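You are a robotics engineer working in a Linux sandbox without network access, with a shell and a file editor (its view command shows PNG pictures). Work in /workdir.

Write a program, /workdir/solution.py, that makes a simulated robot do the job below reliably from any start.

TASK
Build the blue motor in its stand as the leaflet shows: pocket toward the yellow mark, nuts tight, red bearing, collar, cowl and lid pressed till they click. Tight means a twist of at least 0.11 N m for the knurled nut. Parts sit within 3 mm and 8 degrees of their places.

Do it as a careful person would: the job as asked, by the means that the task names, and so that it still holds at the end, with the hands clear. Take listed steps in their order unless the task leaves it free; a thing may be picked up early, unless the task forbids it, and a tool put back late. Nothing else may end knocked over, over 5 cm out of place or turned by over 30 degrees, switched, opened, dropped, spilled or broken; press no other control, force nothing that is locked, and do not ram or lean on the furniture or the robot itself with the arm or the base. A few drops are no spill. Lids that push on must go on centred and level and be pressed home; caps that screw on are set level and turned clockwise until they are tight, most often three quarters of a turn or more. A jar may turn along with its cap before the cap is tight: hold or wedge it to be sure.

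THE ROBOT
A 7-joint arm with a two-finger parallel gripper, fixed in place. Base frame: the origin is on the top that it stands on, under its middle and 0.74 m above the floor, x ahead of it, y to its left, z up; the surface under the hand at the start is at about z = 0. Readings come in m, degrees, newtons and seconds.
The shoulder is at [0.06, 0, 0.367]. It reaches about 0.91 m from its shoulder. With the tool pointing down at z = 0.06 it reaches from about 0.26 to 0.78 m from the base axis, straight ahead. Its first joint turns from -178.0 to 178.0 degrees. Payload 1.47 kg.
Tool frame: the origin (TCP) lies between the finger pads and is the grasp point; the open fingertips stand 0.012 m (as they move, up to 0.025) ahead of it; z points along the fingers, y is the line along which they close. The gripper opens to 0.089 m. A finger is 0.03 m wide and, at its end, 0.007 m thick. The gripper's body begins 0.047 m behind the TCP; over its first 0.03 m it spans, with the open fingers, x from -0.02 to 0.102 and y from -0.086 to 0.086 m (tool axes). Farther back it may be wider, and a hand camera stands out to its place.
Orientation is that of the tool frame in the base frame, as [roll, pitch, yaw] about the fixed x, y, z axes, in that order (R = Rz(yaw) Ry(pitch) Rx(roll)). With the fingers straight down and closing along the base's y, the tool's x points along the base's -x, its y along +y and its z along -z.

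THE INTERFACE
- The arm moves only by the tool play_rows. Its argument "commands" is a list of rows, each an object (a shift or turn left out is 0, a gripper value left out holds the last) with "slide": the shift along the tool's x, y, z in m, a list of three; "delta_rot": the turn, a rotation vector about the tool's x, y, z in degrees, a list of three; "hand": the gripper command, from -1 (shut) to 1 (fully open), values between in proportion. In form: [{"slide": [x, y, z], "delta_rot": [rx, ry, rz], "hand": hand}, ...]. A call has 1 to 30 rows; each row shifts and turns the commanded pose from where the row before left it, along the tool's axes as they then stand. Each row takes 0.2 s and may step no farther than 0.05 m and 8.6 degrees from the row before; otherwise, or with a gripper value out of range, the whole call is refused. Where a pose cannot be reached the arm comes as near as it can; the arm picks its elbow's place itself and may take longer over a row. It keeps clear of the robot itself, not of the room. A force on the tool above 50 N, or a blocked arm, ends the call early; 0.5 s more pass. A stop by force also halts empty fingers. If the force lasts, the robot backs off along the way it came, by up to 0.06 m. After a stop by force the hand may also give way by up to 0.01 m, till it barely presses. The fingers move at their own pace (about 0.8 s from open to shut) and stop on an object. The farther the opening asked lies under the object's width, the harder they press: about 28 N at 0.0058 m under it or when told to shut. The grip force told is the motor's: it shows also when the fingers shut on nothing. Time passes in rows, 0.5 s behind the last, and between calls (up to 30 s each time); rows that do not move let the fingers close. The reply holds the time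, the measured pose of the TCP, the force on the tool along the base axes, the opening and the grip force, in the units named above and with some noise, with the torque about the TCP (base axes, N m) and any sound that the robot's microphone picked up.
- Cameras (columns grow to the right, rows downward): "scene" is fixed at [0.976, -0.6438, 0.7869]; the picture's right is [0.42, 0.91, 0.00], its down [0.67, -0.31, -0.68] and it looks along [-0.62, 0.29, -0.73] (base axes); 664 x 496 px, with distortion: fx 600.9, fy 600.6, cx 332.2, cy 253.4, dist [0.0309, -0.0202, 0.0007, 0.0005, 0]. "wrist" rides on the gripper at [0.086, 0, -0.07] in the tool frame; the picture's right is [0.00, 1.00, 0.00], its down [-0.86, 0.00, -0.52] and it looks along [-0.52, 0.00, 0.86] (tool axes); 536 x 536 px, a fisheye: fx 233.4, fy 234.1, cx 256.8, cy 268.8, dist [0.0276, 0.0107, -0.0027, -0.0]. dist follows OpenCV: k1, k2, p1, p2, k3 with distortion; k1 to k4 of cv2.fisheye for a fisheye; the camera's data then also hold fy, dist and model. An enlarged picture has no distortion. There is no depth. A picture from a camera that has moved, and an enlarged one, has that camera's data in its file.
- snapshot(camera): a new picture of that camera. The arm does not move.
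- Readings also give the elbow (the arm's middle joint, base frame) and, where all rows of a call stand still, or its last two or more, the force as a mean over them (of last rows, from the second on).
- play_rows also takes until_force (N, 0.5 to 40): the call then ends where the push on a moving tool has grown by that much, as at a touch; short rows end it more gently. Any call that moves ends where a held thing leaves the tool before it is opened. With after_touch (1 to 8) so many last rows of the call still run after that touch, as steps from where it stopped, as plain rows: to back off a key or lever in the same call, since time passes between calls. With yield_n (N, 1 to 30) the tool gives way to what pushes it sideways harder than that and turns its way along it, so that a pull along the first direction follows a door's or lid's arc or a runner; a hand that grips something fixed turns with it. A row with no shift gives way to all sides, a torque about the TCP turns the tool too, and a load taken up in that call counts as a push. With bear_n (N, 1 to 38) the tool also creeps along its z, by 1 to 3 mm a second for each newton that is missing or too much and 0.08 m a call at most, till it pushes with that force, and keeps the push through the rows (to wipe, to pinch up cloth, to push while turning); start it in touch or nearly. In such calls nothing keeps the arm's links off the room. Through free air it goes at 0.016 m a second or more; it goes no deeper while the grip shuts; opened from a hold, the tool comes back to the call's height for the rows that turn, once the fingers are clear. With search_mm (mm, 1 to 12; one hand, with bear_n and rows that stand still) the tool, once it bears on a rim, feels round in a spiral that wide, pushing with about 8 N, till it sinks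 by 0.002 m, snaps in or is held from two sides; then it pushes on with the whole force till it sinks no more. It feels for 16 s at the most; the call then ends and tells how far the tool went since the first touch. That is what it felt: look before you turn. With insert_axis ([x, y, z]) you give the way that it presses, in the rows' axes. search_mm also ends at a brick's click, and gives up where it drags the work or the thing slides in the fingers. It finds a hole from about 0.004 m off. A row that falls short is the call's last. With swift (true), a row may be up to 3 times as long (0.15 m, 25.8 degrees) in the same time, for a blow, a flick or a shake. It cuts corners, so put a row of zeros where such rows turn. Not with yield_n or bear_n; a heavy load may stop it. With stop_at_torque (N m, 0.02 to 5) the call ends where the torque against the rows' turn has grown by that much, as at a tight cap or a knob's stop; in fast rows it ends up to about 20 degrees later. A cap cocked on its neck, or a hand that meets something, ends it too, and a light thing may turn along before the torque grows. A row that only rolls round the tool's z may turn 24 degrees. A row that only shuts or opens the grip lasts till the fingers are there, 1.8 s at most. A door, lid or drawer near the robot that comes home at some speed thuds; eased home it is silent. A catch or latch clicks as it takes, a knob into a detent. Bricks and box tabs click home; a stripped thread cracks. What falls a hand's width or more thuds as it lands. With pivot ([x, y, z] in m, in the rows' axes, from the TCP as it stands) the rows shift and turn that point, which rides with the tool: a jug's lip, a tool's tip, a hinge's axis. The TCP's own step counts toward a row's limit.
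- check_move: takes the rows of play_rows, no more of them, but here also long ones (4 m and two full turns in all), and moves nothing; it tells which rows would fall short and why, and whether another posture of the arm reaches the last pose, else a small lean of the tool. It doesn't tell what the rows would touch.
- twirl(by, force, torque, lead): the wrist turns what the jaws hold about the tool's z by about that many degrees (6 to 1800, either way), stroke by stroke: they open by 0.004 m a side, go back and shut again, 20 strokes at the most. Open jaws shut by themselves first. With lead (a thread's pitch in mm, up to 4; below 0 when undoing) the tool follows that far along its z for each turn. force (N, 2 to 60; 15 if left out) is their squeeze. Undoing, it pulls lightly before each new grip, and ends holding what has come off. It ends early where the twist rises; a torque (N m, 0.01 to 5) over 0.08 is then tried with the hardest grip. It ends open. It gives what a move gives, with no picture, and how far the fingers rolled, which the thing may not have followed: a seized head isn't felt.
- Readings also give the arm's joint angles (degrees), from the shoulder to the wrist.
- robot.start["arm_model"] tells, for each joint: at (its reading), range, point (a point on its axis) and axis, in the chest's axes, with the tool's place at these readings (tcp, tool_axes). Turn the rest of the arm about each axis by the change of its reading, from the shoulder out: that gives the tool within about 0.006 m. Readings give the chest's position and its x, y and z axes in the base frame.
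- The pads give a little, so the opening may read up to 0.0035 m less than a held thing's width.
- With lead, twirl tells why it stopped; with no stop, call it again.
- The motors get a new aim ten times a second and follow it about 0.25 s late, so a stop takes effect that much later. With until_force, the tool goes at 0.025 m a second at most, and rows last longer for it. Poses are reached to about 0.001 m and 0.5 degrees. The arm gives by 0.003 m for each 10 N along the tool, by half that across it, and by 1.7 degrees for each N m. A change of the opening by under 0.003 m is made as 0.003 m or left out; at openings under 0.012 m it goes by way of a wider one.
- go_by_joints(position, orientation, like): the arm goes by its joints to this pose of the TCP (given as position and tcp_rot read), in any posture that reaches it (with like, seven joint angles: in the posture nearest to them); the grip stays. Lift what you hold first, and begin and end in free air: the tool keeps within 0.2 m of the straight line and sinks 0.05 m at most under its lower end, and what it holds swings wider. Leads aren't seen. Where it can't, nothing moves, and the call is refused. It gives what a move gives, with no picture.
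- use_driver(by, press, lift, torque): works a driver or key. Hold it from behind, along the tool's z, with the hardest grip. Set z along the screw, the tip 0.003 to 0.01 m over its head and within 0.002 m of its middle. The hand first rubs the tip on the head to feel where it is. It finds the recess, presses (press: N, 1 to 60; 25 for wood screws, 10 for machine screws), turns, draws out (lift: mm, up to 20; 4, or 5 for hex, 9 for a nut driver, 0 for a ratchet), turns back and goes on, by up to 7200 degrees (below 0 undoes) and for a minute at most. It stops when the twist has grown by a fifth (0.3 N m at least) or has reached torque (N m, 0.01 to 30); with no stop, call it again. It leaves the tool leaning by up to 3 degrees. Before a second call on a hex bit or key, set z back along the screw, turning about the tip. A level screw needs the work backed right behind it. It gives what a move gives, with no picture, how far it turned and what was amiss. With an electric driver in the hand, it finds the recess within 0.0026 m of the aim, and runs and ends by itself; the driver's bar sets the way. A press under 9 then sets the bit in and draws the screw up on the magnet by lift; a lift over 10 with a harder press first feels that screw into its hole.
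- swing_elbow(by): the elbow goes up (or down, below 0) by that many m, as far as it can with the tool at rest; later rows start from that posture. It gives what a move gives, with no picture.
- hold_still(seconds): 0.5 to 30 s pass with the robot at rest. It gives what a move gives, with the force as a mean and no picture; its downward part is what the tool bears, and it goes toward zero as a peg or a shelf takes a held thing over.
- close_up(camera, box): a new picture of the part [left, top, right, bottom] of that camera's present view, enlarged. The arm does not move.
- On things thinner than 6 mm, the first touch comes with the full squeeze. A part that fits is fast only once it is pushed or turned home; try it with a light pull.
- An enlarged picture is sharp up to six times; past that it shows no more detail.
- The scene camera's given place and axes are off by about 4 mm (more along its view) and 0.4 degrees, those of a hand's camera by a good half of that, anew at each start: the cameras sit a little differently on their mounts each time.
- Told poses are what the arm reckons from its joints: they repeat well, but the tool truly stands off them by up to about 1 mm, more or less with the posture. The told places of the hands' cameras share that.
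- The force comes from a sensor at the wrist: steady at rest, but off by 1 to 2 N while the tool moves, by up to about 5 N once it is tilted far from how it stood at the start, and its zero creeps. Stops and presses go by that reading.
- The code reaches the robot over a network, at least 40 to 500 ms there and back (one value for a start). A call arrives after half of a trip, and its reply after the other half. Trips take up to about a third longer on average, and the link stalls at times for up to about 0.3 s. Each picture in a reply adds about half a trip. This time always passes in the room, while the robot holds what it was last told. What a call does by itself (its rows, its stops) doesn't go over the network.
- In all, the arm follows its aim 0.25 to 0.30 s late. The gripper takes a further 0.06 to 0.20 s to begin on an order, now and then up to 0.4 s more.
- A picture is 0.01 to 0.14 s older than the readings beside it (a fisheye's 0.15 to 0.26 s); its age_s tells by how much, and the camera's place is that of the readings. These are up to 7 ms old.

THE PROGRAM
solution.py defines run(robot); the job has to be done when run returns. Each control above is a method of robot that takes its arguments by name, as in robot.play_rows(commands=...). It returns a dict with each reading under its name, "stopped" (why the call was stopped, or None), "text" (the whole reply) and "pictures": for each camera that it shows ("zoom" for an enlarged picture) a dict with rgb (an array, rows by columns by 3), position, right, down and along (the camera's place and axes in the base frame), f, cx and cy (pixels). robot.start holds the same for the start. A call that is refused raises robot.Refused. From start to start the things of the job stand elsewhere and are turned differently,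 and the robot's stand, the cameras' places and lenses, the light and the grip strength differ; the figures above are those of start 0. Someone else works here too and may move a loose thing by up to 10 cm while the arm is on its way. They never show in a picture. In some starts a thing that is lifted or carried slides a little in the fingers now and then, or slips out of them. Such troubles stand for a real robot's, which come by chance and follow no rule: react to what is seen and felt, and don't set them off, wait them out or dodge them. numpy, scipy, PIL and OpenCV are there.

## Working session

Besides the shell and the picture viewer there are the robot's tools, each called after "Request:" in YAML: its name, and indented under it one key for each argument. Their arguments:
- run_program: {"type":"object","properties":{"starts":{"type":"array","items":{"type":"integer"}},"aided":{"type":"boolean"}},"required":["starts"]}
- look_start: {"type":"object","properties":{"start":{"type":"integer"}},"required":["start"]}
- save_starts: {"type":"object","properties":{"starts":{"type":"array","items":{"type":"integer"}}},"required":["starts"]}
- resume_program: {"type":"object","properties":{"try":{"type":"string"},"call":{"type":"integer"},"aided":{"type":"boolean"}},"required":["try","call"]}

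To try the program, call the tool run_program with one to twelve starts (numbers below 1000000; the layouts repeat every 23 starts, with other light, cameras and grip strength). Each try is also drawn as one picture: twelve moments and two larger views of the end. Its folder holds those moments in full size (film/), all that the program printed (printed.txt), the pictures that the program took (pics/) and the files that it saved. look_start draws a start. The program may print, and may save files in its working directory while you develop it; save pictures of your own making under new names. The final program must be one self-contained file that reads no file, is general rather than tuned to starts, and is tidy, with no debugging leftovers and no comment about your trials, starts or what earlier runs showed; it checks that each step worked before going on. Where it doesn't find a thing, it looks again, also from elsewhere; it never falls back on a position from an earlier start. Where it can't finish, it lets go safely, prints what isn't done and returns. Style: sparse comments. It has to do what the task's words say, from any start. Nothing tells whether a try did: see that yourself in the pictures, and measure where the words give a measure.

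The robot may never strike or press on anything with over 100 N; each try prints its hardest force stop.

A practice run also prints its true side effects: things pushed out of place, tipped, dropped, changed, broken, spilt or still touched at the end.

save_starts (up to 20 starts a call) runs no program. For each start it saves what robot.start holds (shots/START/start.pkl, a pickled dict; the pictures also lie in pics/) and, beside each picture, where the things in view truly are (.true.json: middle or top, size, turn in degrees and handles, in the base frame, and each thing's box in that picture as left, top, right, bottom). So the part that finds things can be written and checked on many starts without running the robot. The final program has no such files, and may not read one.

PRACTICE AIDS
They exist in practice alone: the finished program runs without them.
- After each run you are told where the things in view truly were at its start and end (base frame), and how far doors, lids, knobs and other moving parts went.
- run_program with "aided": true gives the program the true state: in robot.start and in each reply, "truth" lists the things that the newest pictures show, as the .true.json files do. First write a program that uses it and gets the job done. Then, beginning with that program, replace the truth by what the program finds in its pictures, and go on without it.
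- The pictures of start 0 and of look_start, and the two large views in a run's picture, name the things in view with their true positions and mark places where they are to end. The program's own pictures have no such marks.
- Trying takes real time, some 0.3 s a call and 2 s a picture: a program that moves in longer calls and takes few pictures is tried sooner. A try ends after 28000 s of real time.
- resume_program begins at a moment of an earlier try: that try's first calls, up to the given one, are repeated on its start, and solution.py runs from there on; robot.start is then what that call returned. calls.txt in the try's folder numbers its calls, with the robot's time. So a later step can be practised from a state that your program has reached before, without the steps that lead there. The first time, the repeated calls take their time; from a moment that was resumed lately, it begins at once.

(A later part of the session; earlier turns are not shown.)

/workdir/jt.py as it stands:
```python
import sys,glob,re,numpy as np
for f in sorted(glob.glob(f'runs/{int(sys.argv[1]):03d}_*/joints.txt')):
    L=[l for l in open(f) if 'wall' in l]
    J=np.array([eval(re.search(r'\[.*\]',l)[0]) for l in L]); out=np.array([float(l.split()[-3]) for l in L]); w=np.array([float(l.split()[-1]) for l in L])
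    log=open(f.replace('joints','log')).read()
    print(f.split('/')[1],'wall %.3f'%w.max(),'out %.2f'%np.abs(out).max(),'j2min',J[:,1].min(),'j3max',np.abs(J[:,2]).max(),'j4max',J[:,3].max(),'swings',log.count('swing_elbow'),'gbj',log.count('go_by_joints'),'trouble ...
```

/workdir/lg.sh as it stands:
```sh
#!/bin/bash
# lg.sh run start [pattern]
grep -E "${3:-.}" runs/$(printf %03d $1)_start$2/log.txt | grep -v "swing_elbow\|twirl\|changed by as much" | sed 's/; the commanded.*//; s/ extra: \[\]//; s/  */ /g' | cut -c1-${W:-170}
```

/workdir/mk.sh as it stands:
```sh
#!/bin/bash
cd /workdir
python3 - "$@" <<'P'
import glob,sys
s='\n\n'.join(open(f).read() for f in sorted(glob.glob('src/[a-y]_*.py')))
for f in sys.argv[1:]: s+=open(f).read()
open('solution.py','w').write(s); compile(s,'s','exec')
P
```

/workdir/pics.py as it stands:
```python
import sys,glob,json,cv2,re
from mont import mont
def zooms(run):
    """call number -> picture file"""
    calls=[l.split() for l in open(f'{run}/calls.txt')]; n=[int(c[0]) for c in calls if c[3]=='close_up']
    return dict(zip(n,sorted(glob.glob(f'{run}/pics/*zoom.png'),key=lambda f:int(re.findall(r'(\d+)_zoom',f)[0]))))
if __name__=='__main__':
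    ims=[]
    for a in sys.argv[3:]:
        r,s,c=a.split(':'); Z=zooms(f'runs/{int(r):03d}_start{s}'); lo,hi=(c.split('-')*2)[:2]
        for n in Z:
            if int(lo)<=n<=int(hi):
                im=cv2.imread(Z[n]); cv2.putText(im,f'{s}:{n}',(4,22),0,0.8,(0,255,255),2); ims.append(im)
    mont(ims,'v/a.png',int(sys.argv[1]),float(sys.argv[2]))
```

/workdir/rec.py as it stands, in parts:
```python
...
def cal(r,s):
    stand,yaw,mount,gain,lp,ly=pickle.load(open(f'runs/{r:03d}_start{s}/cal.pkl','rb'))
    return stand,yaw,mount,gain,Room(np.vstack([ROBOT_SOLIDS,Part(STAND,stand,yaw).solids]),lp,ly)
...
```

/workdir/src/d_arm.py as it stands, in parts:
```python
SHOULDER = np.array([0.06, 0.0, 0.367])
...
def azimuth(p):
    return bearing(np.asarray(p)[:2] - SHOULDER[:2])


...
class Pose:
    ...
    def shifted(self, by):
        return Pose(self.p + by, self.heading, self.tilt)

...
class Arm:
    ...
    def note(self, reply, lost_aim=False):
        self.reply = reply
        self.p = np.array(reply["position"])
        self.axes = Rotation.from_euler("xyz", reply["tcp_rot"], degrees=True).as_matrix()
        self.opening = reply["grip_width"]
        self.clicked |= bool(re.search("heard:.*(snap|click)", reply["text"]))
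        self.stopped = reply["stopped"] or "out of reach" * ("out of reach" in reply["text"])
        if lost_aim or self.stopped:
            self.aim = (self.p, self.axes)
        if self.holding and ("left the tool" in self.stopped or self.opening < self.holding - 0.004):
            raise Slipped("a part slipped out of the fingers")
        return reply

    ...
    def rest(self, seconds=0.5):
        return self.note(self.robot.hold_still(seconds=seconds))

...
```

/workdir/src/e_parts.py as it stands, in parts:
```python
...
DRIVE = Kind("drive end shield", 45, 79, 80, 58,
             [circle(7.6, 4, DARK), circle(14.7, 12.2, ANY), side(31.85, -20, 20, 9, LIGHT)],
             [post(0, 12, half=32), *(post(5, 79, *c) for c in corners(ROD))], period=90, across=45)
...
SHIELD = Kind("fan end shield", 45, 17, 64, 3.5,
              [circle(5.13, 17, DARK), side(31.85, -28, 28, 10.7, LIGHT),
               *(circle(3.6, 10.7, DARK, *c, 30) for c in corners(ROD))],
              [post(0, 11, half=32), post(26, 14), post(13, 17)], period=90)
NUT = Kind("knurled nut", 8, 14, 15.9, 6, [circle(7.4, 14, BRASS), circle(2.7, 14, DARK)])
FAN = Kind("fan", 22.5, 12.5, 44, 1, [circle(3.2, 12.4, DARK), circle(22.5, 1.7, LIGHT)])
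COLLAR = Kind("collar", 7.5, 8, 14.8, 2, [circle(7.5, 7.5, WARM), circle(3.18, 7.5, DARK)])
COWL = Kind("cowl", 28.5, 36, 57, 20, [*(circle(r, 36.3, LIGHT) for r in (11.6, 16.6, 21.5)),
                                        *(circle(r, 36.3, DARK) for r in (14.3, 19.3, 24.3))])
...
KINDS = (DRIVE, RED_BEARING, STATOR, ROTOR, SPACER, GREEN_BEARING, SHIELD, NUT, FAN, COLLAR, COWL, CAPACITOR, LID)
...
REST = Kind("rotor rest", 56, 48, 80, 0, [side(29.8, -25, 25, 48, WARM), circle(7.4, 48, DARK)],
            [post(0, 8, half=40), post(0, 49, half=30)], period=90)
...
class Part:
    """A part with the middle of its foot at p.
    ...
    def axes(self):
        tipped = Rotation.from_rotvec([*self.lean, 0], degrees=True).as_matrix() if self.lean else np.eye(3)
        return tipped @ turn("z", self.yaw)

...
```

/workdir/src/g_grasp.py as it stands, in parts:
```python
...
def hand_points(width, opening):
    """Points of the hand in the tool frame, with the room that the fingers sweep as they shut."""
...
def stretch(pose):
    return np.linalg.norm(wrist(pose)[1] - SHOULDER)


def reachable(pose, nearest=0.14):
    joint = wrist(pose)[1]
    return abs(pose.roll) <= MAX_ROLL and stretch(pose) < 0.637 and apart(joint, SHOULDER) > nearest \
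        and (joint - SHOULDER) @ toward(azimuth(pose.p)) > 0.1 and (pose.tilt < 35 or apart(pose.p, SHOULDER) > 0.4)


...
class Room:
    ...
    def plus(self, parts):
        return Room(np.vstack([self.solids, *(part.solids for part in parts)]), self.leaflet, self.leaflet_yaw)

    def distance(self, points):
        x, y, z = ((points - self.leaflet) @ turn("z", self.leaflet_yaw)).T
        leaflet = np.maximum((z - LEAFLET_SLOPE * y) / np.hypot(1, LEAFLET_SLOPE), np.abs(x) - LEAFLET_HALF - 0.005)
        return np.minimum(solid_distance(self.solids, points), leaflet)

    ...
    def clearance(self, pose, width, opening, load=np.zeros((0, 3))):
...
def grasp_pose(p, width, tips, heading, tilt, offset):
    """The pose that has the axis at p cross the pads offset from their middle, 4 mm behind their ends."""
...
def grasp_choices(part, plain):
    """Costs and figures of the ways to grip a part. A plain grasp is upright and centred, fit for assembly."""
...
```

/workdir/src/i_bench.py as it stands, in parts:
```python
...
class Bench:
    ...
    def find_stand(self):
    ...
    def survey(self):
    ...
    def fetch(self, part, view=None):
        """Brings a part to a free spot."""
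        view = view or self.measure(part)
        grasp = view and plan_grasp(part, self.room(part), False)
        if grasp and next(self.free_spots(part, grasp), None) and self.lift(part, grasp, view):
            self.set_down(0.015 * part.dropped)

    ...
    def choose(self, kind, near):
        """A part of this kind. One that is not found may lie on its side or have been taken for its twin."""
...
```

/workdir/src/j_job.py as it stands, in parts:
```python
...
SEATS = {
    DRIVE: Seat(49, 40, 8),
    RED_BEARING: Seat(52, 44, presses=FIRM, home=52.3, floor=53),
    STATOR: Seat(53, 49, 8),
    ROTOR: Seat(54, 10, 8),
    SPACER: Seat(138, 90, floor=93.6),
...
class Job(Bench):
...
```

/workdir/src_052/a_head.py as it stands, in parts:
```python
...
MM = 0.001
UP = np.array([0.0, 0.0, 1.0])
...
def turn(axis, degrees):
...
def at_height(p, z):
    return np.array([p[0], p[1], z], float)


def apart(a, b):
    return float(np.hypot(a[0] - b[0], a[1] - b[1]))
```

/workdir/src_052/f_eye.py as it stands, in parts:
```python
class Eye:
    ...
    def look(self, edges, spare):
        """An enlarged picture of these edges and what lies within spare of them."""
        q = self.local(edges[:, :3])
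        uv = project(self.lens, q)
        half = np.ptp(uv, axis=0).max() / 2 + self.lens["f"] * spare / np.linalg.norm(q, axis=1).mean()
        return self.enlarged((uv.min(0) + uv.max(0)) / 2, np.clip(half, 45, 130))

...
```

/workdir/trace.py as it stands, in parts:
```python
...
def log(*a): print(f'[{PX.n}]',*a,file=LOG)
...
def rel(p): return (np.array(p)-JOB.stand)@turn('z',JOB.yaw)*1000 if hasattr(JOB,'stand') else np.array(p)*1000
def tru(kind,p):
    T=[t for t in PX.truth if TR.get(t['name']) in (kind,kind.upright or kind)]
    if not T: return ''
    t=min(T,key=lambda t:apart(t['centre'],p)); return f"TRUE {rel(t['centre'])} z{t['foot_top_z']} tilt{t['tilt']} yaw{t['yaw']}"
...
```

Request:
run_program:
  starts: [610,611,612,613,614,615,616,617,618,619,620,621]
  aided: true

```text
start 610: the program ran to its end; ended at 1928 s after 875 calls; force stops 0; side effects: none; picture: runs/055_start610/film.png
truly, at the start (base frame, m): drive end shield middle [0.335, 0.336, 0.04], turned 43.0 degrees; blue motor stator middle [0.227, 0.241, 0.025], turned -38.0 degrees; cage rotor middle [0.437, 0.685, 0.064], turned 29.0 degrees; bearing spacer middle [0.471, 0.49, 0.004], turned 1.0 degrees; green sealed bearing middle [0.236, 0.6, 0.004], turned -132.0 degrees; fan end shield middle [0.415, 0.376, 0.009], turned -52.0 degrees; cooling fan middle [0.602, 0.531, 0.006], turned -44.0 degrees; little yellow capacitor middle [0.031, 0.434, 0.022], turned 10.0 degrees; red sealed bearing middle [0.392, 0.537, 0.004], turned 11.0 degrees; knurled nut middle [0.178, 0.505, 0.007], turned -173.0 degrees; knurled nut middle [0.57, 0.485, 0.007], turned 62.0 degrees; knurled nut middle [0.19, 0.319, 0.007], turned 35.0 degrees; knurled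 nut middle [0.242, 0.39, 0.007], turned 160.0 degrees; fan collar middle [0.461, 0.339, 0.004], turned 142.0 degrees; blue fan cowl middle [0.532, 0.58, 0.018], turned 146.0 degrees; pocket lid middle [0.176, 0.372, 0.009], turned 101.0 degrees
truly, at the end (base frame, m): drive end shield middle [0.301, 0.478, 0.08], turned 45.0 degrees; blue motor stator middle [0.313, 0.467, 0.074], turned 46.0 degrees; fan end shield middle [0.301, 0.479, 0.105], turned 46.0 degrees; cooling fan middle [0.301, 0.478, 0.121], turned -40.0 degrees; knurled nut middle [0.301, 0.515, 0.114], turned 107.0 degrees; knurled nut middle [0.338, 0.478, 0.114], turned 39.0 degrees; knurled nut middle [0.263, 0.478, 0.114], turned -25.0 degrees; knurled nut middle [0.301, 0.44, 0.114], turned 125.0 degrees; blue fan cowl middle [0.301, 0.479, 0.125], turned 141.0 degrees; pocket lid middle [0.336, 0.444, 0.092], turned -17.0 degrees; rotor rest middle [0.371, 0.633, 0.024], turned 45.0 degrees; leaflet middle [-0.011, 0.611, 0.133], turned 48.0 degrees
built 16 calls 875 real 1421 cpu 58

start 611: the program ran to its end; ended at 2420 s after 1036 calls; force stops 0; side effects: none; picture: runs/055_start611/film.png
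truly, at the start (base frame, m): drive end shield middle [0.158, -0.322, 0.04], turned -92.0 degrees; blue motor stator middle [0.171, -0.185, 0.025], turned 12.0 degrees; cage rotor middle [0.717, -0.206, 0.064], turned -93.0 degrees; bearing spacer middle [0.281, -0.142, 0.004], turned -53.0 degrees; green sealed bearing middle [0.531, -0.305, 0.004], turned 123.0 degrees; fan end shield middle [0.452, -0.027, 0.009], turned 0.0 degrees; cooling fan middle [0.341, -0.189, 0.006], turned 143.0 degrees; little yellow capacitor middle [0.3, -0.294, 0.022], turned -87.0 degrees; red sealed bearing middle [0.219, -0.038, 0.004], turned -41.0 degrees; knurled nut middle [0.358, -0.123, 0.007], turned 128.0 degrees; knurled nut middle [0.329, -0.068, 0.007], turned 167.0 degrees; knurled nut middle [0.526, -0.216, 0.007], turned 145.0 degrees; knurled nut middle [0.739, -0.357, 0.007], turned -109.0 degrees; fan collar middle [0.49, -0.254, 0.004], turned 120.0 degrees; blue fan cowl middle [0.747, -0.29, 0.018], turned -164.0 degrees; pocket lid middle [0.314, -0.024, 0.009], turned 6.0 degrees
truly, at the end (base frame, m): drive end shield middle [0.45, -0.174, 0.08], turned -90.0 degrees; blue motor stator middle [0.451, -0.191, 0.074], turned 1.0 degrees; fan end shield middle [0.451, -0.174, 0.105], turned 0.0 degrees; cooling fan middle [0.451, -0.174, 0.121], turned -173.0 degrees; knurled nut middle [0.477, -0.148, 0.114], turned 175.0 degrees; knurled nut middle [0.424, -0.148, 0.114], turned -171.0 degrees; knurled nut middle [0.424, -0.201, 0.114], turned 157.0 degrees; knurled nut middle [0.477, -0.201, 0.114], turned -100.0 degrees; blue fan cowl middle [0.451, -0.174, 0.125], turned -141.0 degrees; pocket lid middle [0.452, -0.223, 0.093], turned -106.0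 degrees; rotor rest middle [0.61, -0.115, 0.024], turned 0.0 degrees; leaflet middle [0.53, 0.136, 0.133], turned 0.0 degrees
built 16 calls 1036 real 1662 cpu 114

start 612: the program ran to its end; ended at 2111 s after 1049 calls; force stops 0; side effects: none; picture: runs/055_start612/film.png
truly, at the start (base frame, m): drive end shield middle [0.328, -0.132, 0.04], turned -48.0 degrees; blue motor stator middle [0.11, -0.18, 0.025], turned 146.0 degrees; cage rotor middle [0.658, 0.011, 0.064], turned -19.0 degrees; bearing spacer middle [0.419, -0.244, 0.004], turned -42.0 degrees; green sealed bearing middle [0.227, -0.157, 0.004], turned 144.0 degrees; fan end shield middle [0.684, -0.296, 0.009], turned -176.0 degrees; cooling fan middle [0.678, -0.168, 0.006], turned 10.0 degrees; little yellow capacitor middle [0.192, -0.015, 0.022], turned 172.0 degrees; red sealed bearing middle [0.524, -0.03, 0.004], turned -108.0 degrees; knurled nut middle [0.288, -0.006, 0.007], turned 64.0 degrees; knurled nut middle [0.208, -0.243, 0.007], turned -171.0 degrees; knurled nut middle [0.379, -0.226, 0.007], turned -152.0 degrees; knurled nut middle [0.445, -0.285, 0.007], turned -94.0 degrees; fan collar middle [0.429, -0.321, 0.004], turned -103.0 degrees; blue fan cowl middle [0.825, -0.265, 0.018], turned 110.0 degrees; pocket lid middle [0.544, -0.23, 0.009], turned -128.0 degrees
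truly, at the end (base frame, m): drive end shield middle [0.45, -0.126, 0.08], turned -90.0 degrees; blue motor stator middle [0.45, -0.142, 0.074], turned -1.0 degrees; fan end shield middle [0.451, -0.125, 0.105], turned 179.0 degrees; cooling fan middle [0.45, -0.125, 0.121], turned 21.0 degrees; knurled nut middle [0.424, -0.099, 0.114], turned 31.0 degrees; knurled nut middle [0.477, -0.152, 0.114], turned -140.0 degrees; knurled nut middle [0.477, -0.099, 0.114], turned -163.0 degrees; knurled nut middle [0.424, -0.152, 0.114], turned -77.0 degrees; blue fan cowl middle [0.451, -0.125, 0.125], turned 145.0 degrees; pocket lid middle [0.45, -0.175, 0.092], turned 167.0 degrees; rotor rest middle [0.61, -0.065, 0.024], turned 0.0 degrees; leaflet middle [0.413, 0.178, 0.133], turned -5.0 degrees
built 16 calls 1049 real 1525 cpu 69

start 613: the program ran to its end; ended at 2088 s after 865 calls; force stops 0; side effects: none; picture: runs/055_start613/film.png
truly, at the start (base frame, m): drive end shield middle [0.172, -0.39, 0.04], turned -82.0 degrees; blue motor stator middle [0.273, -0.306, 0.025], turned -93.0 degrees; cage rotor middle [0.49, -0.154, 0.064], turned -152.0 degrees; bearing spacer middle [0.52, -0.302, 0.004], turned 56.0 degrees; green sealed bearing middle [0.442, -0.342, 0.004], turned -39.0 degrees; fan end shield middle [0.726, -0.219, 0.009], turned -171.0 degrees; cooling fan middle [0.359, -0.205, 0.006], turned 179.0 degrees; little yellow capacitor middle [0.299, -0.143, 0.022], turned 123.0 degrees; red sealed bearing middle [0.545, -0.352, 0.004], turned -46.0 degrees; knurled nut middle [0.08, -0.328, 0.007], turned 51.0 degrees; knurled nut middle [0.492, -0.427, 0.007], turned -87.0 degrees; knurled nut middle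 [0.617, -0.269, 0.007], turned -141.0 degrees; knurled nut middle [0.199, -0.215, 0.007], turned 40.0 degrees; fan collar middle [0.714, -0.322, 0.004], turned -100.0 degrees; blue fan cowl middle [0.803, -0.318, 0.018], turned 137.0 degrees; pocket lid middle [0.532, -0.053, 0.009], turned -145.0 degrees
truly, at the end (base frame, m): drive end shield middle [0.45, -0.225, 0.08], turned -90.0 degrees; blue motor stator middle [0.451, -0.242, 0.074], turned 0.0 degrees; fan end shield middle [0.451, -0.225, 0.105], turned -180.0 degrees; cooling fan middle [0.451, -0.225, 0.121], turned -147.0 degrees; knurled nut middle [0.477, -0.252, 0.114], turned 110.0 degrees; knurled nut middle [0.424, -0.252, 0.114], turned -63.0 degrees; knurled nut middle [0.477, -0.199, 0.114], turned -158.0 degrees; knurled nut middle [0.424, -0.199, 0.114], turned 69.0 degrees; blue fan cowl middle [0.451, -0.225, 0.125], turned 162.0 degrees; pocket lid middle [0.451, -0.274, 0.092], turned 132.0 degrees; rotor rest middle [0.61, -0.165, 0.024], turned 0.0 degrees; leaflet middle [0.476, 0.106, 0.133], turned -6.0 degrees
built 16 calls 865 real 1389 cpu 54

start 614: the program ran to its end; ended at 1969 s after 892 calls; force stops 0; side effects: none; picture: runs/055_start614/film.png
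truly, at the start (base frame, m): drive end shield middle [0.272, -0.028, 0.04], turned -84.0 degrees; blue motor stator middle [0.118, -0.222, 0.025], turned -173.0 degrees; cage rotor middle [0.592, 0.019, 0.064], turned -143.0 degrees; bearing spacer middle [0.376, -0.14, 0.004], turned -94.0 degrees; green sealed bearing middle [0.509, 0.035, 0.004], turned 16.0 degrees; fan end shield middle [0.584, -0.224, 0.009], turned -65.0 degrees; cooling fan middle [0.385, -0.014, 0.006], turned 167.0 degrees; little yellow capacitor middle [0.527, -0.063, 0.022], turned 73.0 degrees; red sealed bearing middle [0.322, -0.177, 0.004], turned 131.0 degrees; knurled nut middle [0.299, -0.228, 0.007], turned -62.0 degrees; knurled nut middle [0.324, -0.284, 0.007], turned -35.0 degrees; knurled nut middle [0.479, -0.252, 0.007], turned -70.0 degrees; knurled nut middle [0.658, -0.179, 0.007], turned 84.0 degrees; fan collar middle [0.375, -0.196, 0.004], turned 49.0 degrees; blue fan cowl middle [0.7, -0.253, 0.018], turned -134.0 degrees; pocket lid middle [0.202, -0.189, 0.009], turned 86.0 degrees
truly, at the end (base frame, m): drive end shield middle [0.45, -0.124, 0.08], turned -90.0 degrees; blue motor stator middle [0.45, -0.141, 0.074], turned 2.0 degrees; fan end shield middle [0.45, -0.124, 0.105], turned -1.0 degrees; cooling fan middle [0.45, -0.125, 0.121], turned 121.0 degrees; knurled nut middle [0.423, -0.151, 0.114], turned -92.0 degrees; knurled nut middle [0.423, -0.098, 0.114], turned -17.0 degrees; knurled nut middle [0.476, -0.098, 0.114], turned -89.0 degrees; knurled nut middle [0.476, -0.151, 0.114], turned 78.0 degrees; blue fan cowl middle [0.45, -0.124, 0.125], turned -112.0 degrees; pocket lid middle [0.451, -0.174, 0.092], turned 49.0 degrees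; rotor rest middle [0.61, -0.065, 0.024], turned 0.0 degrees; leaflet middle [0.525, 0.197, 0.133], turned -9.0 degrees
built 16 calls 892 real 1548 cpu 90

start 615: the program ran to its end; ended at 2503 s after 1135 calls; force stops 0; side effects: none; picture: runs/055_start615/film.png
truly, at the start (base frame, m): drive end shield middle [0.29, 0.065, 0.04], turned -32.0 degrees; blue motor stator middle [0.29, 0.204, 0.025], turned 124.0 degrees; cage rotor middle [0.45, 0.343, 0.064], turned -3.0 degrees; bearing spacer middle [0.196, 0.428, 0.004], turned -107.0 degrees; green sealed bearing middle [0.291, 0.468, 0.004], turned 88.0 degrees; fan end shield middle [0.505, 0.58, 0.009], turned 7.0 degrees; cooling fan middle [0.686, 0.522, 0.006], turned -75.0 degrees; little yellow capacitor middle [0.117, 0.245, 0.022], turned 126.0 degrees; red sealed bearing middle [0.197, 0.253, 0.004], turned -92.0 degrees; knurled nut middle [0.27, 0.418, 0.007], turned 73.0 degrees; knurled nut middle [0.456, 0.258, 0.007], turned 27.0 degrees; knurled nut middle [0.487, 0.411, 0.007], turned -6.0 degrees; knurled nut middle [0.472, 0.498, 0.007], turned -171.0 degrees; fan collar middle [0.337, 0.152, 0.004], turned -54.0 degrees; blue fan cowl middle [0.605, 0.482, 0.018], turned -23.0 degrees; pocket lid middle [0.116, 0.4, 0.009], turned 78.0 degrees
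truly, at the end (base frame, m): drive end shield middle [0.301, 0.337, 0.08], turned 45.0 degrees; blue motor stator middle [0.312, 0.325, 0.074], turned 44.0 degrees; fan end shield middle [0.301, 0.337, 0.105], turned -46.0 degrees; cooling fan middle [0.3, 0.337, 0.121], turned -76.0 degrees; knurled nut middle [0.301, 0.374, 0.114], turned 1.0 degrees; knurled nut middle [0.301, 0.299, 0.114], turned 22.0 degrees; knurled nut middle [0.263, 0.337, 0.114], turned -38.0 degrees; knurled nut middle [0.338, 0.337, 0.114], turned 155.0 degrees; blue fan cowl middle [0.301, 0.337, 0.125], turned -20.0 degrees; pocket lid middle [0.335, 0.302, 0.092], turned -49.0 degrees; rotor rest middle [0.371, 0.491, 0.024], turned 45.0 degrees; leaflet middle [-0.006, 0.509, 0.133], turned 43.0 degrees
built 16 calls 1135 real 1713 cpu 104

start 616: the program ran to its end; ended at 651 s after 452 calls; force stops 0; side effects: none; picture: runs/055_start616/film.png
truly, at the start (base frame, m): drive end shield middle [0.108, 0.374, 0.04], turned 129.0 degrees; blue motor stator middle [0.23, 0.276, 0.025], turned -126.0 degrees; cage rotor middle [0.273, 0.48, 0.064], turned 137.0 degrees; bearing spacer middle [0.223, 0.514, 0.004], turned -27.0 degrees; green sealed bearing middle [0.044, 0.422, 0.004], turned 61.0 degrees; fan end shield middle [0.341, 0.726, 0.009], turned -9.0 degrees; cooling fan middle [0.567, 0.469, 0.006], turned -163.0 degrees; little yellow capacitor middle [0.222, 0.186, 0.022], turned 38.0 degrees; red sealed bearing middle [0.034, 0.246, 0.004], turned 15.0 degrees; knurled nut middle [0.123, 0.453, 0.007], turned -51.0 degrees; knurled nut middle [0.258, 0.658, 0.007], turned -53.0 degrees; knurled nut middle [0.339, 0.501, 0.007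], turned -160.0 degrees; knurled nut middle [0.382, 0.439, 0.007], turned 157.0 degrees; fan collar middle [0.429, 0.603, 0.004], turned 15.0 degrees; blue fan cowl middle [0.461, 0.484, 0.018], turned 145.0 degrees; pocket lid middle [0.334, 0.362, 0.009], turned 82.0 degrees
truly, at the end (base frame, m): drive end shield middle [0.23, 0.407, 0.08], turned 134.0 degrees; blue motor stator middle [0.242, 0.396, 0.074], turned 45.0 degrees; cage rotor middle [0.23, 0.407, 0.074], turned 115.0 degrees; green sealed bearing middle [0.23, 0.408, 0.101], turned 13.0 degrees; fan end shield middle [0.409, 0.775, 0.009], turned -10.0 degrees; cooling fan middle [0.567, 0.469, 0.006], turned -163.0 degrees; little yellow capacitor middle [0.222, 0.186, 0.022], turned 38.0 degrees; knurled nut middle [0.123, 0.453, 0.007], turned -51.0 degrees; knurled nut middle [0.258, 0.658, 0.007], turned -53.0 degrees; knurled nut middle [0.339, 0.501, 0.007], turned -160.0 degrees; knurled nut middle [0.382, 0.439, 0.007], turned 157.0 degrees; fan collar middle [0.429, 0.603, 0.004], turned 15.0 degrees; blue fan cowl middle [0.461, 0.484, 0.018], turned 145.0 degrees; pocket lid middle [0.334, 0.362, 0.009], turned 82.0 degrees; rotor rest middle [0.301, 0.562, 0.024], turned 45.0 degrees; leaflet middle [0.038, 0.696, 0.133], turned 47.0 degrees
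Stopped: the fan end shield could not be picked up. Not done: fan end shield, knurled nut, fan, collar, cowl, capacitor, lid
built 6 calls 452 real 586 cpu 87

start 617: the program ran to its end; ended at 1959 s after 916 calls; force stops 0; side effects: none; picture: runs/055_start617/film.png
truly, at the start (base frame, m): drive end shield middle [0.484, 0.125, 0.04], turned 118.0 degrees; blue motor stator middle [0.369, 0.22, 0.025], turned -130.0 degrees; cage rotor middle [0.643, 0.571, 0.064], turned 169.0 degrees; bearing spacer middle [0.409, 0.349, 0.004], turned -150.0 degrees; green sealed bearing middle [0.62, 0.404, 0.004], turned -30.0 degrees; fan end shield middle [0.609, 0.239, 0.009], turned -117.0 degrees; cooling fan middle [0.464, 0.518, 0.006], turned -23.0 degrees; little yellow capacitor middle [0.395, 0.452, 0.022], turned 100.0 degrees; red sealed bearing middle [0.377, 0.401, 0.004], turned -106.0 degrees; knurled nut middle [0.44, 0.253, 0.007], turned 146.0 degrees; knurled nut middle [0.731, 0.277, 0.007], turned -77.0 degrees; knurled nut middle [0.385, 0.298, 0.007], turned 36.0 degrees; knurled nut middle [0.685, 0.26, 0.007], turned 69.0 degrees; fan collar middle [0.672, 0.392, 0.004], turned 60.0 degrees; blue fan cowl middle [0.712, 0.522, 0.018], turned -19.0 degrees; pocket lid middle [0.368, 0.083, 0.009], turned -45.0 degrees
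truly, at the end (base frame, m): drive end shield middle [0.513, 0.336, 0.08], turned 135.0 degrees; blue motor stator middle [0.525, 0.325, 0.074], turned 45.0 degrees; fan end shield middle [0.513, 0.337, 0.105], turned -45.0 degrees; cooling fan middle [0.513, 0.336, 0.121], turned -30.0 degrees; knurled nut middle [0.513, 0.373, 0.114], turned 155.0 degrees; knurled nut middle [0.551, 0.336, 0.114], turned -84.0 degrees; knurled nut middle [0.513, 0.298, 0.114], turned 18.0 degrees; knurled nut middle [0.476, 0.336, 0.114], turned 61.0 degrees; blue fan cowl middle [0.513, 0.337, 0.125], turned -13.0 degrees; pocket lid middle [0.548, 0.302, 0.092], turned -105.0 degrees; rotor rest middle [0.583, 0.491, 0.024], turned 45.0 degrees; leaflet middle [0.222, 0.484, 0.133], turned 46.0 degrees
built 16 calls 916 real 1499 cpu 60

start 618: the program ran to its end; ended at 1949 s after 881 calls; force stops 0; side effects: none; picture: runs/055_start618/film.png
truly, at the start (base frame, m): drive end shield middle [0.503, -0.128, 0.04], turned 0.0 degrees; blue motor stator middle [0.203, -0.038, 0.025], turned -1.0 degrees; cage rotor middle [0.832, -0.088, 0.064], turned 157.0 degrees; bearing spacer middle [0.574, -0.161, 0.004], turned 64.0 degrees; green sealed bearing middle [0.852, -0.196, 0.004], turned -65.0 degrees; fan end shield middle [0.727, -0.152, 0.009], turned -14.0 degrees; cooling fan middle [0.837, 0.026, 0.006], turned 2.0 degrees; little yellow capacitor middle [0.354, 0.166, 0.022], turned -44.0 degrees; red sealed bearing middle [0.459, 0.174, 0.004], turned 139.0 degrees; knurled nut middle [0.389, 0.023, 0.007], turned 113.0 degrees; knurled nut middle [0.587, -0.219, 0.007], turned -50.0 degrees; knurled nut middle [0.311, 0.022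, 0.007], turned -156.0 degrees; knurled nut middle [0.76, -0.031, 0.007], turned -134.0 degrees; fan collar middle [0.395, -0.204, 0.004], turned -15.0 degrees; blue fan cowl middle [0.674, -0.064, 0.018], turned 174.0 degrees; pocket lid middle [0.407, -0.134, 0.009], turned -21.0 degrees
truly, at the end (base frame, m): drive end shield middle [0.501, -0.024, 0.08], turned 0.0 degrees; blue motor stator middle [0.501, -0.041, 0.074], turned 2.0 degrees; fan end shield middle [0.501, -0.024, 0.105], turned 0.0 degrees; cooling fan middle [0.5, -0.024, 0.121], turned -2.0 degrees; knurled nut middle [0.527, 0.002, 0.114], turned 59.0 degrees; knurled nut middle [0.474, 0.002, 0.114], turned -57.0 degrees; knurled nut middle [0.474, -0.051, 0.114], turned 172.0 degrees; knurled nut middle [0.527, -0.051, 0.114], turned -158.0 degrees; blue fan cowl middle [0.501, -0.024, 0.125], turned -180.0 degrees; pocket lid middle [0.503, -0.073, 0.092], turned -90.0 degrees; rotor rest middle [0.66, 0.035, 0.024], turned 0.0 degrees; leaflet middle [0.446, 0.316, 0.133], turned -1.0 degrees
built 16 calls 881 real 1435 cpu 56

start 619: the program ran to its end; ended at 1894 s after 834 calls; force stops 0; side effects: none; picture: runs/055_start619/film.png
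truly, at the start (base frame, m): drive end shield middle [0.178, -0.358, 0.04], turned 34.0 degrees; blue motor stator middle [0.29, -0.278, 0.025], turned -35.0 degrees; cage rotor middle [0.46, -0.305, 0.064], turned -29.0 degrees; bearing spacer middle [0.422, -0.395, 0.004], turned -177.0 degrees; green sealed bearing middle [0.258, -0.519, 0.004], turned -6.0 degrees; fan end shield middle [0.398, -0.534, 0.009], turned 65.0 degrees; cooling fan middle [0.586, -0.519, 0.006], turned 23.0 degrees; little yellow capacitor middle [0.256, -0.175, 0.022], turned 50.0 degrees; red sealed bearing middle [0.169, -0.228, 0.004], turned -88.0 degrees; knurled nut middle [0.337, -0.495, 0.007], turned -29.0 degrees; knurled nut middle [0.221, -0.248, 0.007], turned -169.0 degrees; knurled nut middle [0.226, -0.433, 0.007], turned 80.0 degrees; knurled nut middle [0.048, -0.327, 0.007], turned 79.0 degrees; fan collar middle [0.511, -0.363, 0.004], turned 111.0 degrees; blue fan cowl middle [0.541, -0.604, 0.018], turned -40.0 degrees; pocket lid middle [0.358, -0.185, 0.009], turned 104.0 degrees
truly, at the end (base frame, m): drive end shield middle [0.336, -0.372, 0.08], turned 45.0 degrees; blue motor stator middle [0.325, -0.383, 0.074], turned -44.0 degrees; fan end shield middle [0.337, -0.372, 0.105], turned 45.0 degrees; cooling fan middle [0.336, -0.371, 0.121], turned 26.0 degrees; knurled nut middle [0.374, -0.371, 0.114], turned -70.0 degrees; knurled nut middle [0.336, -0.334, 0.114], turned 169.0 degrees; knurled nut middle [0.299, -0.372, 0.114], turned 134.0 degrees; knurled nut middle [0.336, -0.409, 0.114], turned 100.0 degrees; blue fan cowl middle [0.337, -0.372, 0.125], turned -33.0 degrees; pocket lid middle [0.302, -0.407, 0.092], turned 1.0 degrees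; rotor rest middle [0.492, -0.442, 0.024], turned -45.0 degrees; leaflet middle [0.601, -0.169, 0.133], turned -50.0 degrees
built 16 calls 834 real 1412 cpu 56

start 620: the program ran to its end; ended at 2172 s after 930 calls; force stops 0; side effects: none; picture: runs/055_start620/film.png
truly, at the start (base frame, m): drive end shield middle [0.338, 0.093, 0.04], turned 102.0 degrees; blue motor stator middle [0.161, 0.292, 0.025], turned -119.0 degrees; cage rotor middle [0.593, 0.484, 0.064], turned -50.0 degrees; bearing spacer middle [0.381, 0.449, 0.004], turned -28.0 degrees; green sealed bearing middle [0.31, 0.426, 0.004], turned 146.0 degrees; fan end shield middle [0.522, 0.35, 0.009], turned 42.0 degrees; cooling fan middle [0.56, 0.562, 0.006], turned 137.0 degrees; little yellow capacitor middle [0.259, 0.322, 0.022], turned -133.0 degrees; red sealed bearing middle [0.191, 0.105, 0.004], turned -72.0 degrees; knurled nut middle [0.59, 0.38, 0.007], turned -32.0 degrees; knurled nut middle [0.3, 0.234, 0.007], turned -19.0 degrees; knurled nut middle [0.53, 0.462, 0.007], turned -130.0 degrees; knurled nut middle [0.419, 0.394, 0.007], turned 3.0 degrees; fan collar middle [0.482, 0.574, 0.004], turned 139.0 degrees; blue fan cowl middle [0.708, 0.458, 0.018], turned -161.0 degrees; pocket lid middle [0.202, 0.194, 0.009], turned -89.0 degrees
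truly, at the end (base frame, m): drive end shield middle [0.371, 0.337, 0.08], turned 135.0 degrees; blue motor stator middle [0.383, 0.325, 0.074], turned 44.0 degrees; fan end shield middle [0.371, 0.337, 0.105], turned 45.0 degrees; cooling fan middle [0.371, 0.337, 0.121], turned 134.0 degrees; knurled nut middle [0.409, 0.337, 0.114], turned -49.0 degrees; knurled nut middle [0.371, 0.374, 0.114], turned -34.0 degrees; knurled nut middle [0.334, 0.337, 0.114], turned -165.0 degrees; knurled nut middle [0.371, 0.299, 0.114], turned -18.0 degrees; blue fan cowl middle [0.371, 0.337, 0.125], turned -151.0 degrees; pocket lid middle [0.406, 0.302, 0.092], turned -158.0 degrees; rotor rest middle [0.442, 0.491, 0.024], turned 45.0 degrees; leaflet middle [0.186, 0.583, 0.133], turned 46.0 degrees
built 16 calls 930 real 1513 cpu 83

start 621: the program ran to its end; ended at 1953 s after 871 calls; force stops 0; side effects: none; picture: runs/055_start621/film.png
truly, at the start (base frame, m): drive end shield middle [0.232, -0.139, 0.04], turned 130.0 degrees; blue motor stator middle [0.117, -0.186, 0.025], turned -27.0 degrees; cage rotor middle [0.388, -0.349, 0.064], turned -56.0 degrees; bearing spacer middle [0.622, -0.367, 0.004], turned -162.0 degrees; green sealed bearing middle [0.708, -0.28, 0.004], turned 99.0 degrees; fan end shield middle [0.7, -0.354, 0.009], turned -89.0 degrees; cooling fan middle [0.468, -0.056, 0.006], turned -32.0 degrees; little yellow capacitor middle [0.503, -0.25, 0.022], turned 134.0 degrees; red sealed bearing middle [0.46, -0.371, 0.004], turned -106.0 degrees; knurled nut middle [0.487, -0.313, 0.007], turned -172.0 degrees; knurled nut middle [0.277, -0.411, 0.007], turned 16.0 degrees; knurled nut middle [0.532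, -0.424, 0.007], turned -74.0 degrees; knurled nut middle [0.141, -0.415, 0.007], turned -118.0 degrees; fan collar middle [0.323, -0.165, 0.004], turned 43.0 degrees; blue fan cowl middle [0.571, -0.299, 0.018], turned -66.0 degrees; pocket lid middle [0.285, -0.31, 0.009], turned 15.0 degrees
truly, at the end (base frame, m): drive end shield middle [0.4, -0.225, 0.08], turned 90.0 degrees; blue motor stator middle [0.4, -0.241, 0.074], turned -1.0 degrees; fan end shield middle [0.401, -0.225, 0.105], turned -90.0 degrees; cooling fan middle [0.4, -0.225, 0.121], turned -23.0 degrees; knurled nut middle [0.427, -0.198, 0.114], turned 175.0 degrees; knurled nut middle [0.374, -0.251, 0.114], turned 58.0 degrees; knurled nut middle [0.374, -0.198, 0.114], turned -55.0 degrees; knurled nut middle [0.427, -0.251, 0.114], turned -59.0 degrees; blue fan cowl middle [0.401, -0.225, 0.125], turned -35.0 degrees; pocket lid middle [0.4, -0.274, 0.092], turned -20.0 degrees; rotor rest middle [0.56, -0.165, 0.024], turned 0.0 degrees; leaflet middle [0.363, 0.099, 0.133], turned -3.0 degrees
built 16 calls 871 real 1434 cpu 61
```

```bash
cd /workdir && W=170 ./lg.sh 55 616 "survey|fan end shield|check_move" | sed 's/extra.*//' | head -12; for s in 610 611 612 613 614 615 617 618 619 620 621; do W=110 ./lg.sh 55 $s "TROUBLE|FAIL|NOT THERE|leant|blocked" | sed "s/^/$s /; s/a part slipped out of the fingers//"; done; python3 jt.py 55 | cut -c1-90
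```

```text
[64] survey [230. 405.9 0. ] 45.0 mount [-1.6 -0.7 -1.3 -3.5 1.1 -0.3] [-0.7 -1.4 0. 0.5 0.5 0. ] gain [1.38, 1.37, 1.43] drive:0.97 green:0.89 red b:0.84 capac:0.82 stat
[361] measure fan end shield [304.2 146.9 0. ] 0.99 TRUE [304.7 148. 9. ] z[0.0, 0.017] tilt0 yaw-9.0
[368] lift FAIL fan end shield [304.2 146.9 0. ] cost 6.0 tilt 30 roll 12 w 77.3 None 2TRUE [387.5 134.7 9. ] z[0.0, 0.017] tilt0 yaw-10.0
[374] measure MISS fan end shield [304.2 146.9 0. ] 0.00 TRUE [387.5 134.7 9. ] z[0.0, 0.017] tilt0 yaw-10.0
[379] measure fan end shield [387.2 133.6 0. ] 0.55 TRUE [387.5 134.7 9. ] z[0.0, 0.017] tilt0 yaw-10.0
[384] measure fan end shield [387.1 133.3 0. ] 0.55 TRUE [387.5 134.7 9. ] z[0.0, 0.017] tilt0 yaw-10.0
[396] measure fan end shield [387.2 133.5 0. ] 0.97 TRUE [387.5 134.7 9. ] z[0.0, 0.017] tilt0 yaw-10.0
[401] measure fan end shield [387.2 133.4 0. ] 0.97 TRUE [387.5 134.7 9. ] z[0.0, 0.017] tilt0 yaw-10.0
[406] measure fan end shield [387.3 133.6 0. ] 0.97 TRUE [387.5 134.7 9. ] z[0.0, 0.017] tilt0 yaw-10.0
[411] measure fan end shield [387.4 133.4 0. ] 0.97 TRUE [387.5 134.7 9. ] z[0.0, 0.017] tilt0 yaw-10.0
[416] measure fan end shield [387.3 133.4 0. ] 0.97 TRUE [387.5 134.7 9. ] z[0.0, 0.017] tilt0 yaw-10.0
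[421] measure fan end shield [387.3 133.3 0. ] 0.97 TRUE [387.5 134.7 9. ] z[0.0, 0.017] tilt0 yaw-10.0
610 [128] lift FAIL red bearing [106.7 -22.7 0. ] cost 0.0 tilt 0 roll 0 w 39.2 None 2TRUE [184.1 -82. 4. ] z[0.0,
611 [127] TROUBLE Slipped('') drive end shield [ -45.7 -126.6 65. ]
611 [266] TROUBLE Slipped('') stator [-282.6 5.2 57.8]
611 [912] TROUBLE Slipped('') capacitor [ -28. -120.3 24.5]
611 [985] TROUBLE Slipped('') lid [-106.9 -83. 85.5]
612 [83] TROUBLE Slipped('') drive end shield [-95.2 -5.1 65. ]
612 [344] lift FAIL spacer [ -30.8 -118.6 0. ] cost 0.5 tilt 0 roll -30 w 28.1 None 2TRUE [ 54.6 -116.6 4. ] z[0.0
612 [409] TROUBLE Slipped('') green bearing [-113.9 -0.4 153. ]
615 [711] lift FAIL fan [ 404.1 -140.9 0. ] cost 6.5 tilt 38 roll 0 w 56.8 None 2TRUE [ 404.3 -141.7 6. ] z[0.0, 0
615 [733] lift FAIL fan [ 407.9 -141.3 0. ] cost 7.2 tilt 45 roll 0 w 56.8 None 2TRUE [ 407.8 -142.4 6. ] z[0.0, 0
615 [983] TROUBLE Slipped('') capacitor [-130.1 28.5 35.6]
055_start610 wall 0.000 out 0.15 j2min -34 j3max 70 j4max 163 swings 2 gbj 1 trouble 0 | 0
055_start611 wall 0.262 out 0.12 j2min -33 j3max 73 j4max 172 swings 5 gbj 1 trouble 4 | 3
055_start612 wall 0.219 out 0.11 j2min -40 j3max 67 j4max 177 swings 6 gbj 1 trouble 2 | 3
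055_start613 wall 0.315 out 0.20 j2min -44 j3max 76 j4max 171 swings 13 gbj 1 trouble 0 | 
055_start614 wall 0.230 out 0.10 j2min -38 j3max 68 j4max 176 swings 11 gbj 1 trouble 0 | 
055_start615 wall 0.056 out 0.12 j2min -37 j3max 47 j4max 175 swings 8 gbj 2 trouble 1 | 1
055_start616 wall 0.000 out 0.10 j2min -34 j3max 46 j4max 168 swings 3 gbj 1 trouble 0 | 0
055_start617 wall 0.153 out 0.09 j2min -28 j3max 39 j4max 163 swings 5 gbj 2 trouble 0 | 5
055_start618 wall 0.135 out 0.16 j2min -36 j3max 72 j4max 172 swings 3 gbj 1 trouble 0 | 4
055_start619 wall 0.182 out 0.13 j2min -31 j3max 65 j4max 172 swings 10 gbj 1 trouble 0 | 
055_start620 wall 0.091 out 0.15 j2min -36 j3max 70 j4max 175 swings 3 gbj 1 trouble 0 | 6
055_start621 wall 0.320 out 0.09 j2min -41 j3max 51 j4max 179 swings 2 gbj 1 trouble 0 | 1
```

```bash
cd /workdir && cat > t44.py <<'P'
from rec import *
stand,yaw,_,_,fixed=cal(55,616)
sh=Part(SHIELD,np.array([0.409,0.775,0]),-10.)
others=[Part(REST,np.array([0.301,0.562,0]),45.),Part(COLLAR,np.array([.429,.603,0])),Part(NUT,np.array([.258,.658,0])),Part(COWL,np.array([.461,.484,0]))]
built=[Part(k,at_height(stand,SEATS[k].rest*MM),yaw) for k in KINDS[:6]]
room=fixed.plus(others+built)
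print(apart(sh.p,SHOULDER),azimuth(sh.p),(fixed.leaflet-stand)@turn('z',yaw))
for cost,tips,heading,tilt,offset,opening in grasp_choices(sh,False):
    pose=grasp_pose(sh.p,SHIELD.width,tips,heading,tilt,offset)
    if stretch(pose)<0.66 and opening>0.075:
        hand=hand_points(SHIELD.width,opening)@pose.axes.T+pose.p
        print('%.1f roll %.0f tilt %d stretch %.3f %.3f reach %d %d clear %.1f hand %.1f low %.1f'%(cost,pose.roll,tilt,stretch(pose),stretch(pose.shifted(.16*UP)),reachable(pose),reachable(pose.shifted(.16*UP)),room.clearance(pose,SHIELD.width,opening)*1000,room.distance(hand).min()*1000,hand[:,2].min()*1000))
P
python3 t44.py | head -30; W=220 ./lg.sh 55 615 . | awk -F'[][]' '$2>=700 && $2<=756' | sed 's/extra.*//'; awk '$1>=705 && $1<=712' runs/055_start615/joints.txt
```

```text
0.8499564694735843 65.75688646732048 [0.071 0.247 0.   ]
7.5 roll 14 tilt 45 stretch 0.658 0.625 reach 0 1 clear 24.6 hand 70.2 low 3.5
8.2 roll 14 tilt 52 stretch 0.652 0.613 reach 0 1 clear 3.7 hand 57.0 low 3.5
9.0 roll 14 tilt 60 stretch 0.650 0.604 reach 0 1 clear -12.5 hand 41.1 low 3.5
9.8 roll 4 tilt 45 stretch 0.655 0.621 reach 0 1 clear 16.1 hand 71.4 low 3.5
10.5 roll 4 tilt 52 stretch 0.651 0.609 reach 0 1 clear -8.8 hand 63.5 low 3.5
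10.8 roll 4 tilt 45 stretch 0.655 0.621 reach 0 1 clear 16.1 hand 73.0 low 3.5
10.9 roll 24 tilt 52 stretch 0.657 0.621 reach 0 1 clear 22.4 hand 53.5 low 3.5
11.3 roll 4 tilt 60 stretch 0.653 0.602 reach 0 1 clear -34.7 hand 50.3 low 3.5
11.5 roll 4 tilt 52 stretch 0.651 0.609 reach 0 1 clear -8.8 hand 63.5 low 3.5
11.7 roll 24 tilt 60 stretch 0.652 0.611 reach 0 1 clear 8.2 hand 34.7 low 3.5
11.9 roll 24 tilt 52 stretch 0.657 0.621 reach 0 1 clear 22.4 hand 53.5 low 3.5
12.3 roll 4 tilt 60 stretch 0.653 0.602 reach 0 1 clear -34.7 hand 50.3 low 3.5
12.3 roll -6 tilt 45 stretch 0.656 0.621 reach 0 1 clear 15.7 hand 65.8 low 3.5
12.7 roll 24 tilt 60 stretch 0.652 0.611 reach 0 1 clear 8.2 hand 34.7 low 3.5
13.0 roll -6 tilt 52 stretch 0.651 0.609 reach 0 1 clear -7.7 hand 63.2 low 3.5
13.3 roll -6 tilt 45 stretch 0.656 0.621 reach 0 1 clear 15.7 hand 65.8 low 3.5
13.8 roll -6 tilt 60 stretch 0.652 0.602 reach 0 1 clear -22.3 hand 53.5 low 3.5
14.0 roll -6 tilt 52 stretch 0.651 0.609 reach 0 1 clear -7.7 hand 63.2 low 3.5
14.8 roll -6 tilt 60 stretch 0.652 0.602 reach 0 1 clear -22.3 hand 53.5 low 3.5
[711] lift FAIL fan [ 404.1 -140.9 0. ] cost 6.5 tilt 38 roll 0 w 56.8 None 2TRUE [ 404.3 -141.7 6. ] z[0.0, 0.012] tilt0 yaw-75.0
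[718] measure fan [ 407.6 -141.1 0. ] 0.90 TRUE [ 407.8 -142.4 6. ] z[0.0, 0.012] tilt0 yaw-73.0
[733] lift FAIL fan [ 407.9 -141.3 0. ] cost 7.2 tilt 45 roll 0 w 56.8 None 2TRUE [ 407.8 -142.4 6. ] z[0.0, 0.012] tilt0 yaw-73.0
[740] measure fan [ 411.1 -141.2 0. ] 0.91 TRUE [ 411.3 -141.7 6. ] z[0.0, 0.012] tilt0 yaw-73.0
[753] lift fan [ 411.3 -141.5 0. ] cost 7.6 tilt 45 roll -20 w 44.9 [-16.9 -0. 25.2] 
[754] via [ 406. -139.1] [ 240. -150.] [ 234.8 -147.3]
705 r 0.81 az 40 z 0.07 roll -0 tilt 38 [34, 75, 8, 57, -22, 10, 14] out -0.02 wall -0.115
706 r 0.81 az 40 z 0.07 roll 0 tilt 38 [34, 75, 8, 58, -22, 10, 14] out -0.02 wall -0.117
707 r 0.81 az 40 z 0.07 roll 0 tilt 38 [34, 75, 8, 58, -22, 10, 14] out -0.02 wall -0.116
708 r 0.81 az 40 z 0.03 roll -0 tilt 38 [35, 83, 7, 50, -21, 10, 13] out -0.02 wall -0.113
709 r 0.81 az 40 z 0.04 roll 0 tilt 38 [35, 82, 8, 50, -21, 10, 13] out -0.02 wall -0.113
710 r 0.81 az 40 z 0.04 roll 0 tilt 38 [35, 82, 8, 50, -21, 10, 13] out -0.02 wall -0.113
711 r 0.81 az 40 z 0.04 roll 0 tilt 38 [35, 82, 8, 50, -21, 10, 13] out -0.02 wall -0.113
712 r 0.81 az 40 z 0.12 roll 0 tilt 38 [34, 67, 8, 63, -21, 12, 14] out -0.02 wall -0.117
```

```bash
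cd /workdir && cat > exp13.py <<'P'


_grip=Arm.grip
def grip(s,o):
    r=_grip(s,o)
    if o==0:
        s.rest(); log('shut w %.1f'%(s.opening*1000),rel(s.tips),r['ft_force']); v=JOB.eye.look(PART.edges,0.01); log('  ',tru(FAN,PART.p))
    return r
Arm.grip=grip
def build(job):
    global PART
    job.find_stand(); job.frame=Part(DRIVE,job.stand,job.yaw); job.survey()
    for _ in range(3):
        PART=part=job.choose(FAN,None)
        if apart(part.p,SHOULDER)>0.75: job.fetch(part)
Job.build=build
P
./mk.sh trace.py exp13.py
```

```text
(no output)
```

Request:
run_program:
  starts: [615]
  aided: true

```text
start 615: the program ran to its end; ended at 137 s after 105 calls; force stops 0; side effects: none; picture: runs/056_start615/film.png
truly, at the start (base frame, m): drive end shield middle [0.29, 0.065, 0.04], turned -32.0 degrees; blue motor stator middle [0.29, 0.204, 0.025], turned 124.0 degrees; cage rotor middle [0.45, 0.343, 0.064], turned -3.0 degrees; bearing spacer middle [0.196, 0.428, 0.004], turned -107.0 degrees; green sealed bearing middle [0.291, 0.468, 0.004], turned 88.0 degrees; fan end shield middle [0.505, 0.58, 0.009], turned 7.0 degrees; cooling fan middle [0.686, 0.522, 0.006], turned -75.0 degrees; little yellow capacitor middle [0.117, 0.245, 0.022], turned 126.0 degrees; red sealed bearing middle [0.197, 0.253, 0.004], turned -92.0 degrees; knurled nut middle [0.27, 0.418, 0.007], turned 73.0 degrees; knurled nut middle [0.456, 0.258, 0.007], turned 27.0 degrees; knurled nut middle [0.487, 0.411, 0.007], turned -6.0 degrees; knurled nut middle [0.472, 0.498, 0.007], turned -171.0 degrees; fan collar middle [0.337, 0.152, 0.004], turned -54.0 degrees; blue fan cowl middle [0.605, 0.482, 0.018], turned -23.0 degrees; pocket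 lid middle [0.116, 0.4, 0.009], turned 78.0 degrees
truly, at the end (base frame, m): drive end shield middle [0.29, 0.065, 0.04], turned -32.0 degrees; blue motor stator middle [0.29, 0.204, 0.025], turned 124.0 degrees; cage rotor middle [0.45, 0.343, 0.064], turned -3.0 degrees; bearing spacer middle [0.196, 0.428, 0.004], turned -107.0 degrees; green sealed bearing middle [0.291, 0.468, 0.004], turned 88.0 degrees; fan end shield middle [0.505, 0.58, 0.009], turned 7.0 degrees; cooling fan middle [0.687, 0.524, 0.006], turned -73.0 degrees; little yellow capacitor middle [0.117, 0.245, 0.022], turned 126.0 degrees; red sealed bearing middle [0.197, 0.253, 0.004], turned -92.0 degrees; knurled nut middle [0.27, 0.418, 0.007], turned 73.0 degrees; knurled nut middle [0.456, 0.258, 0.007], turned 27.0 degrees; knurled nut middle [0.487, 0.411, 0.007], turned -6.0 degrees; knurled nut middle [0.472, 0.498, 0.007], turned -171.0 degrees; fan collar middle [0.337, 0.152, 0.004], turned -54.0 degrees; blue fan cowl middle [0.605, 0.482, 0.018], turned -23.0 degrees; pocket lid middle [0.116, 0.4, 0.009], turned 78.0 degrees
Stopped: there is no room to set the fan down. Not done: drive end shield, red bearing, stator, rotor, spacer, green bearing, fan end shield, knurled nut, fan, collar, cowl, capacitor, lid
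built 0 calls 105 real 87 cpu 21
```

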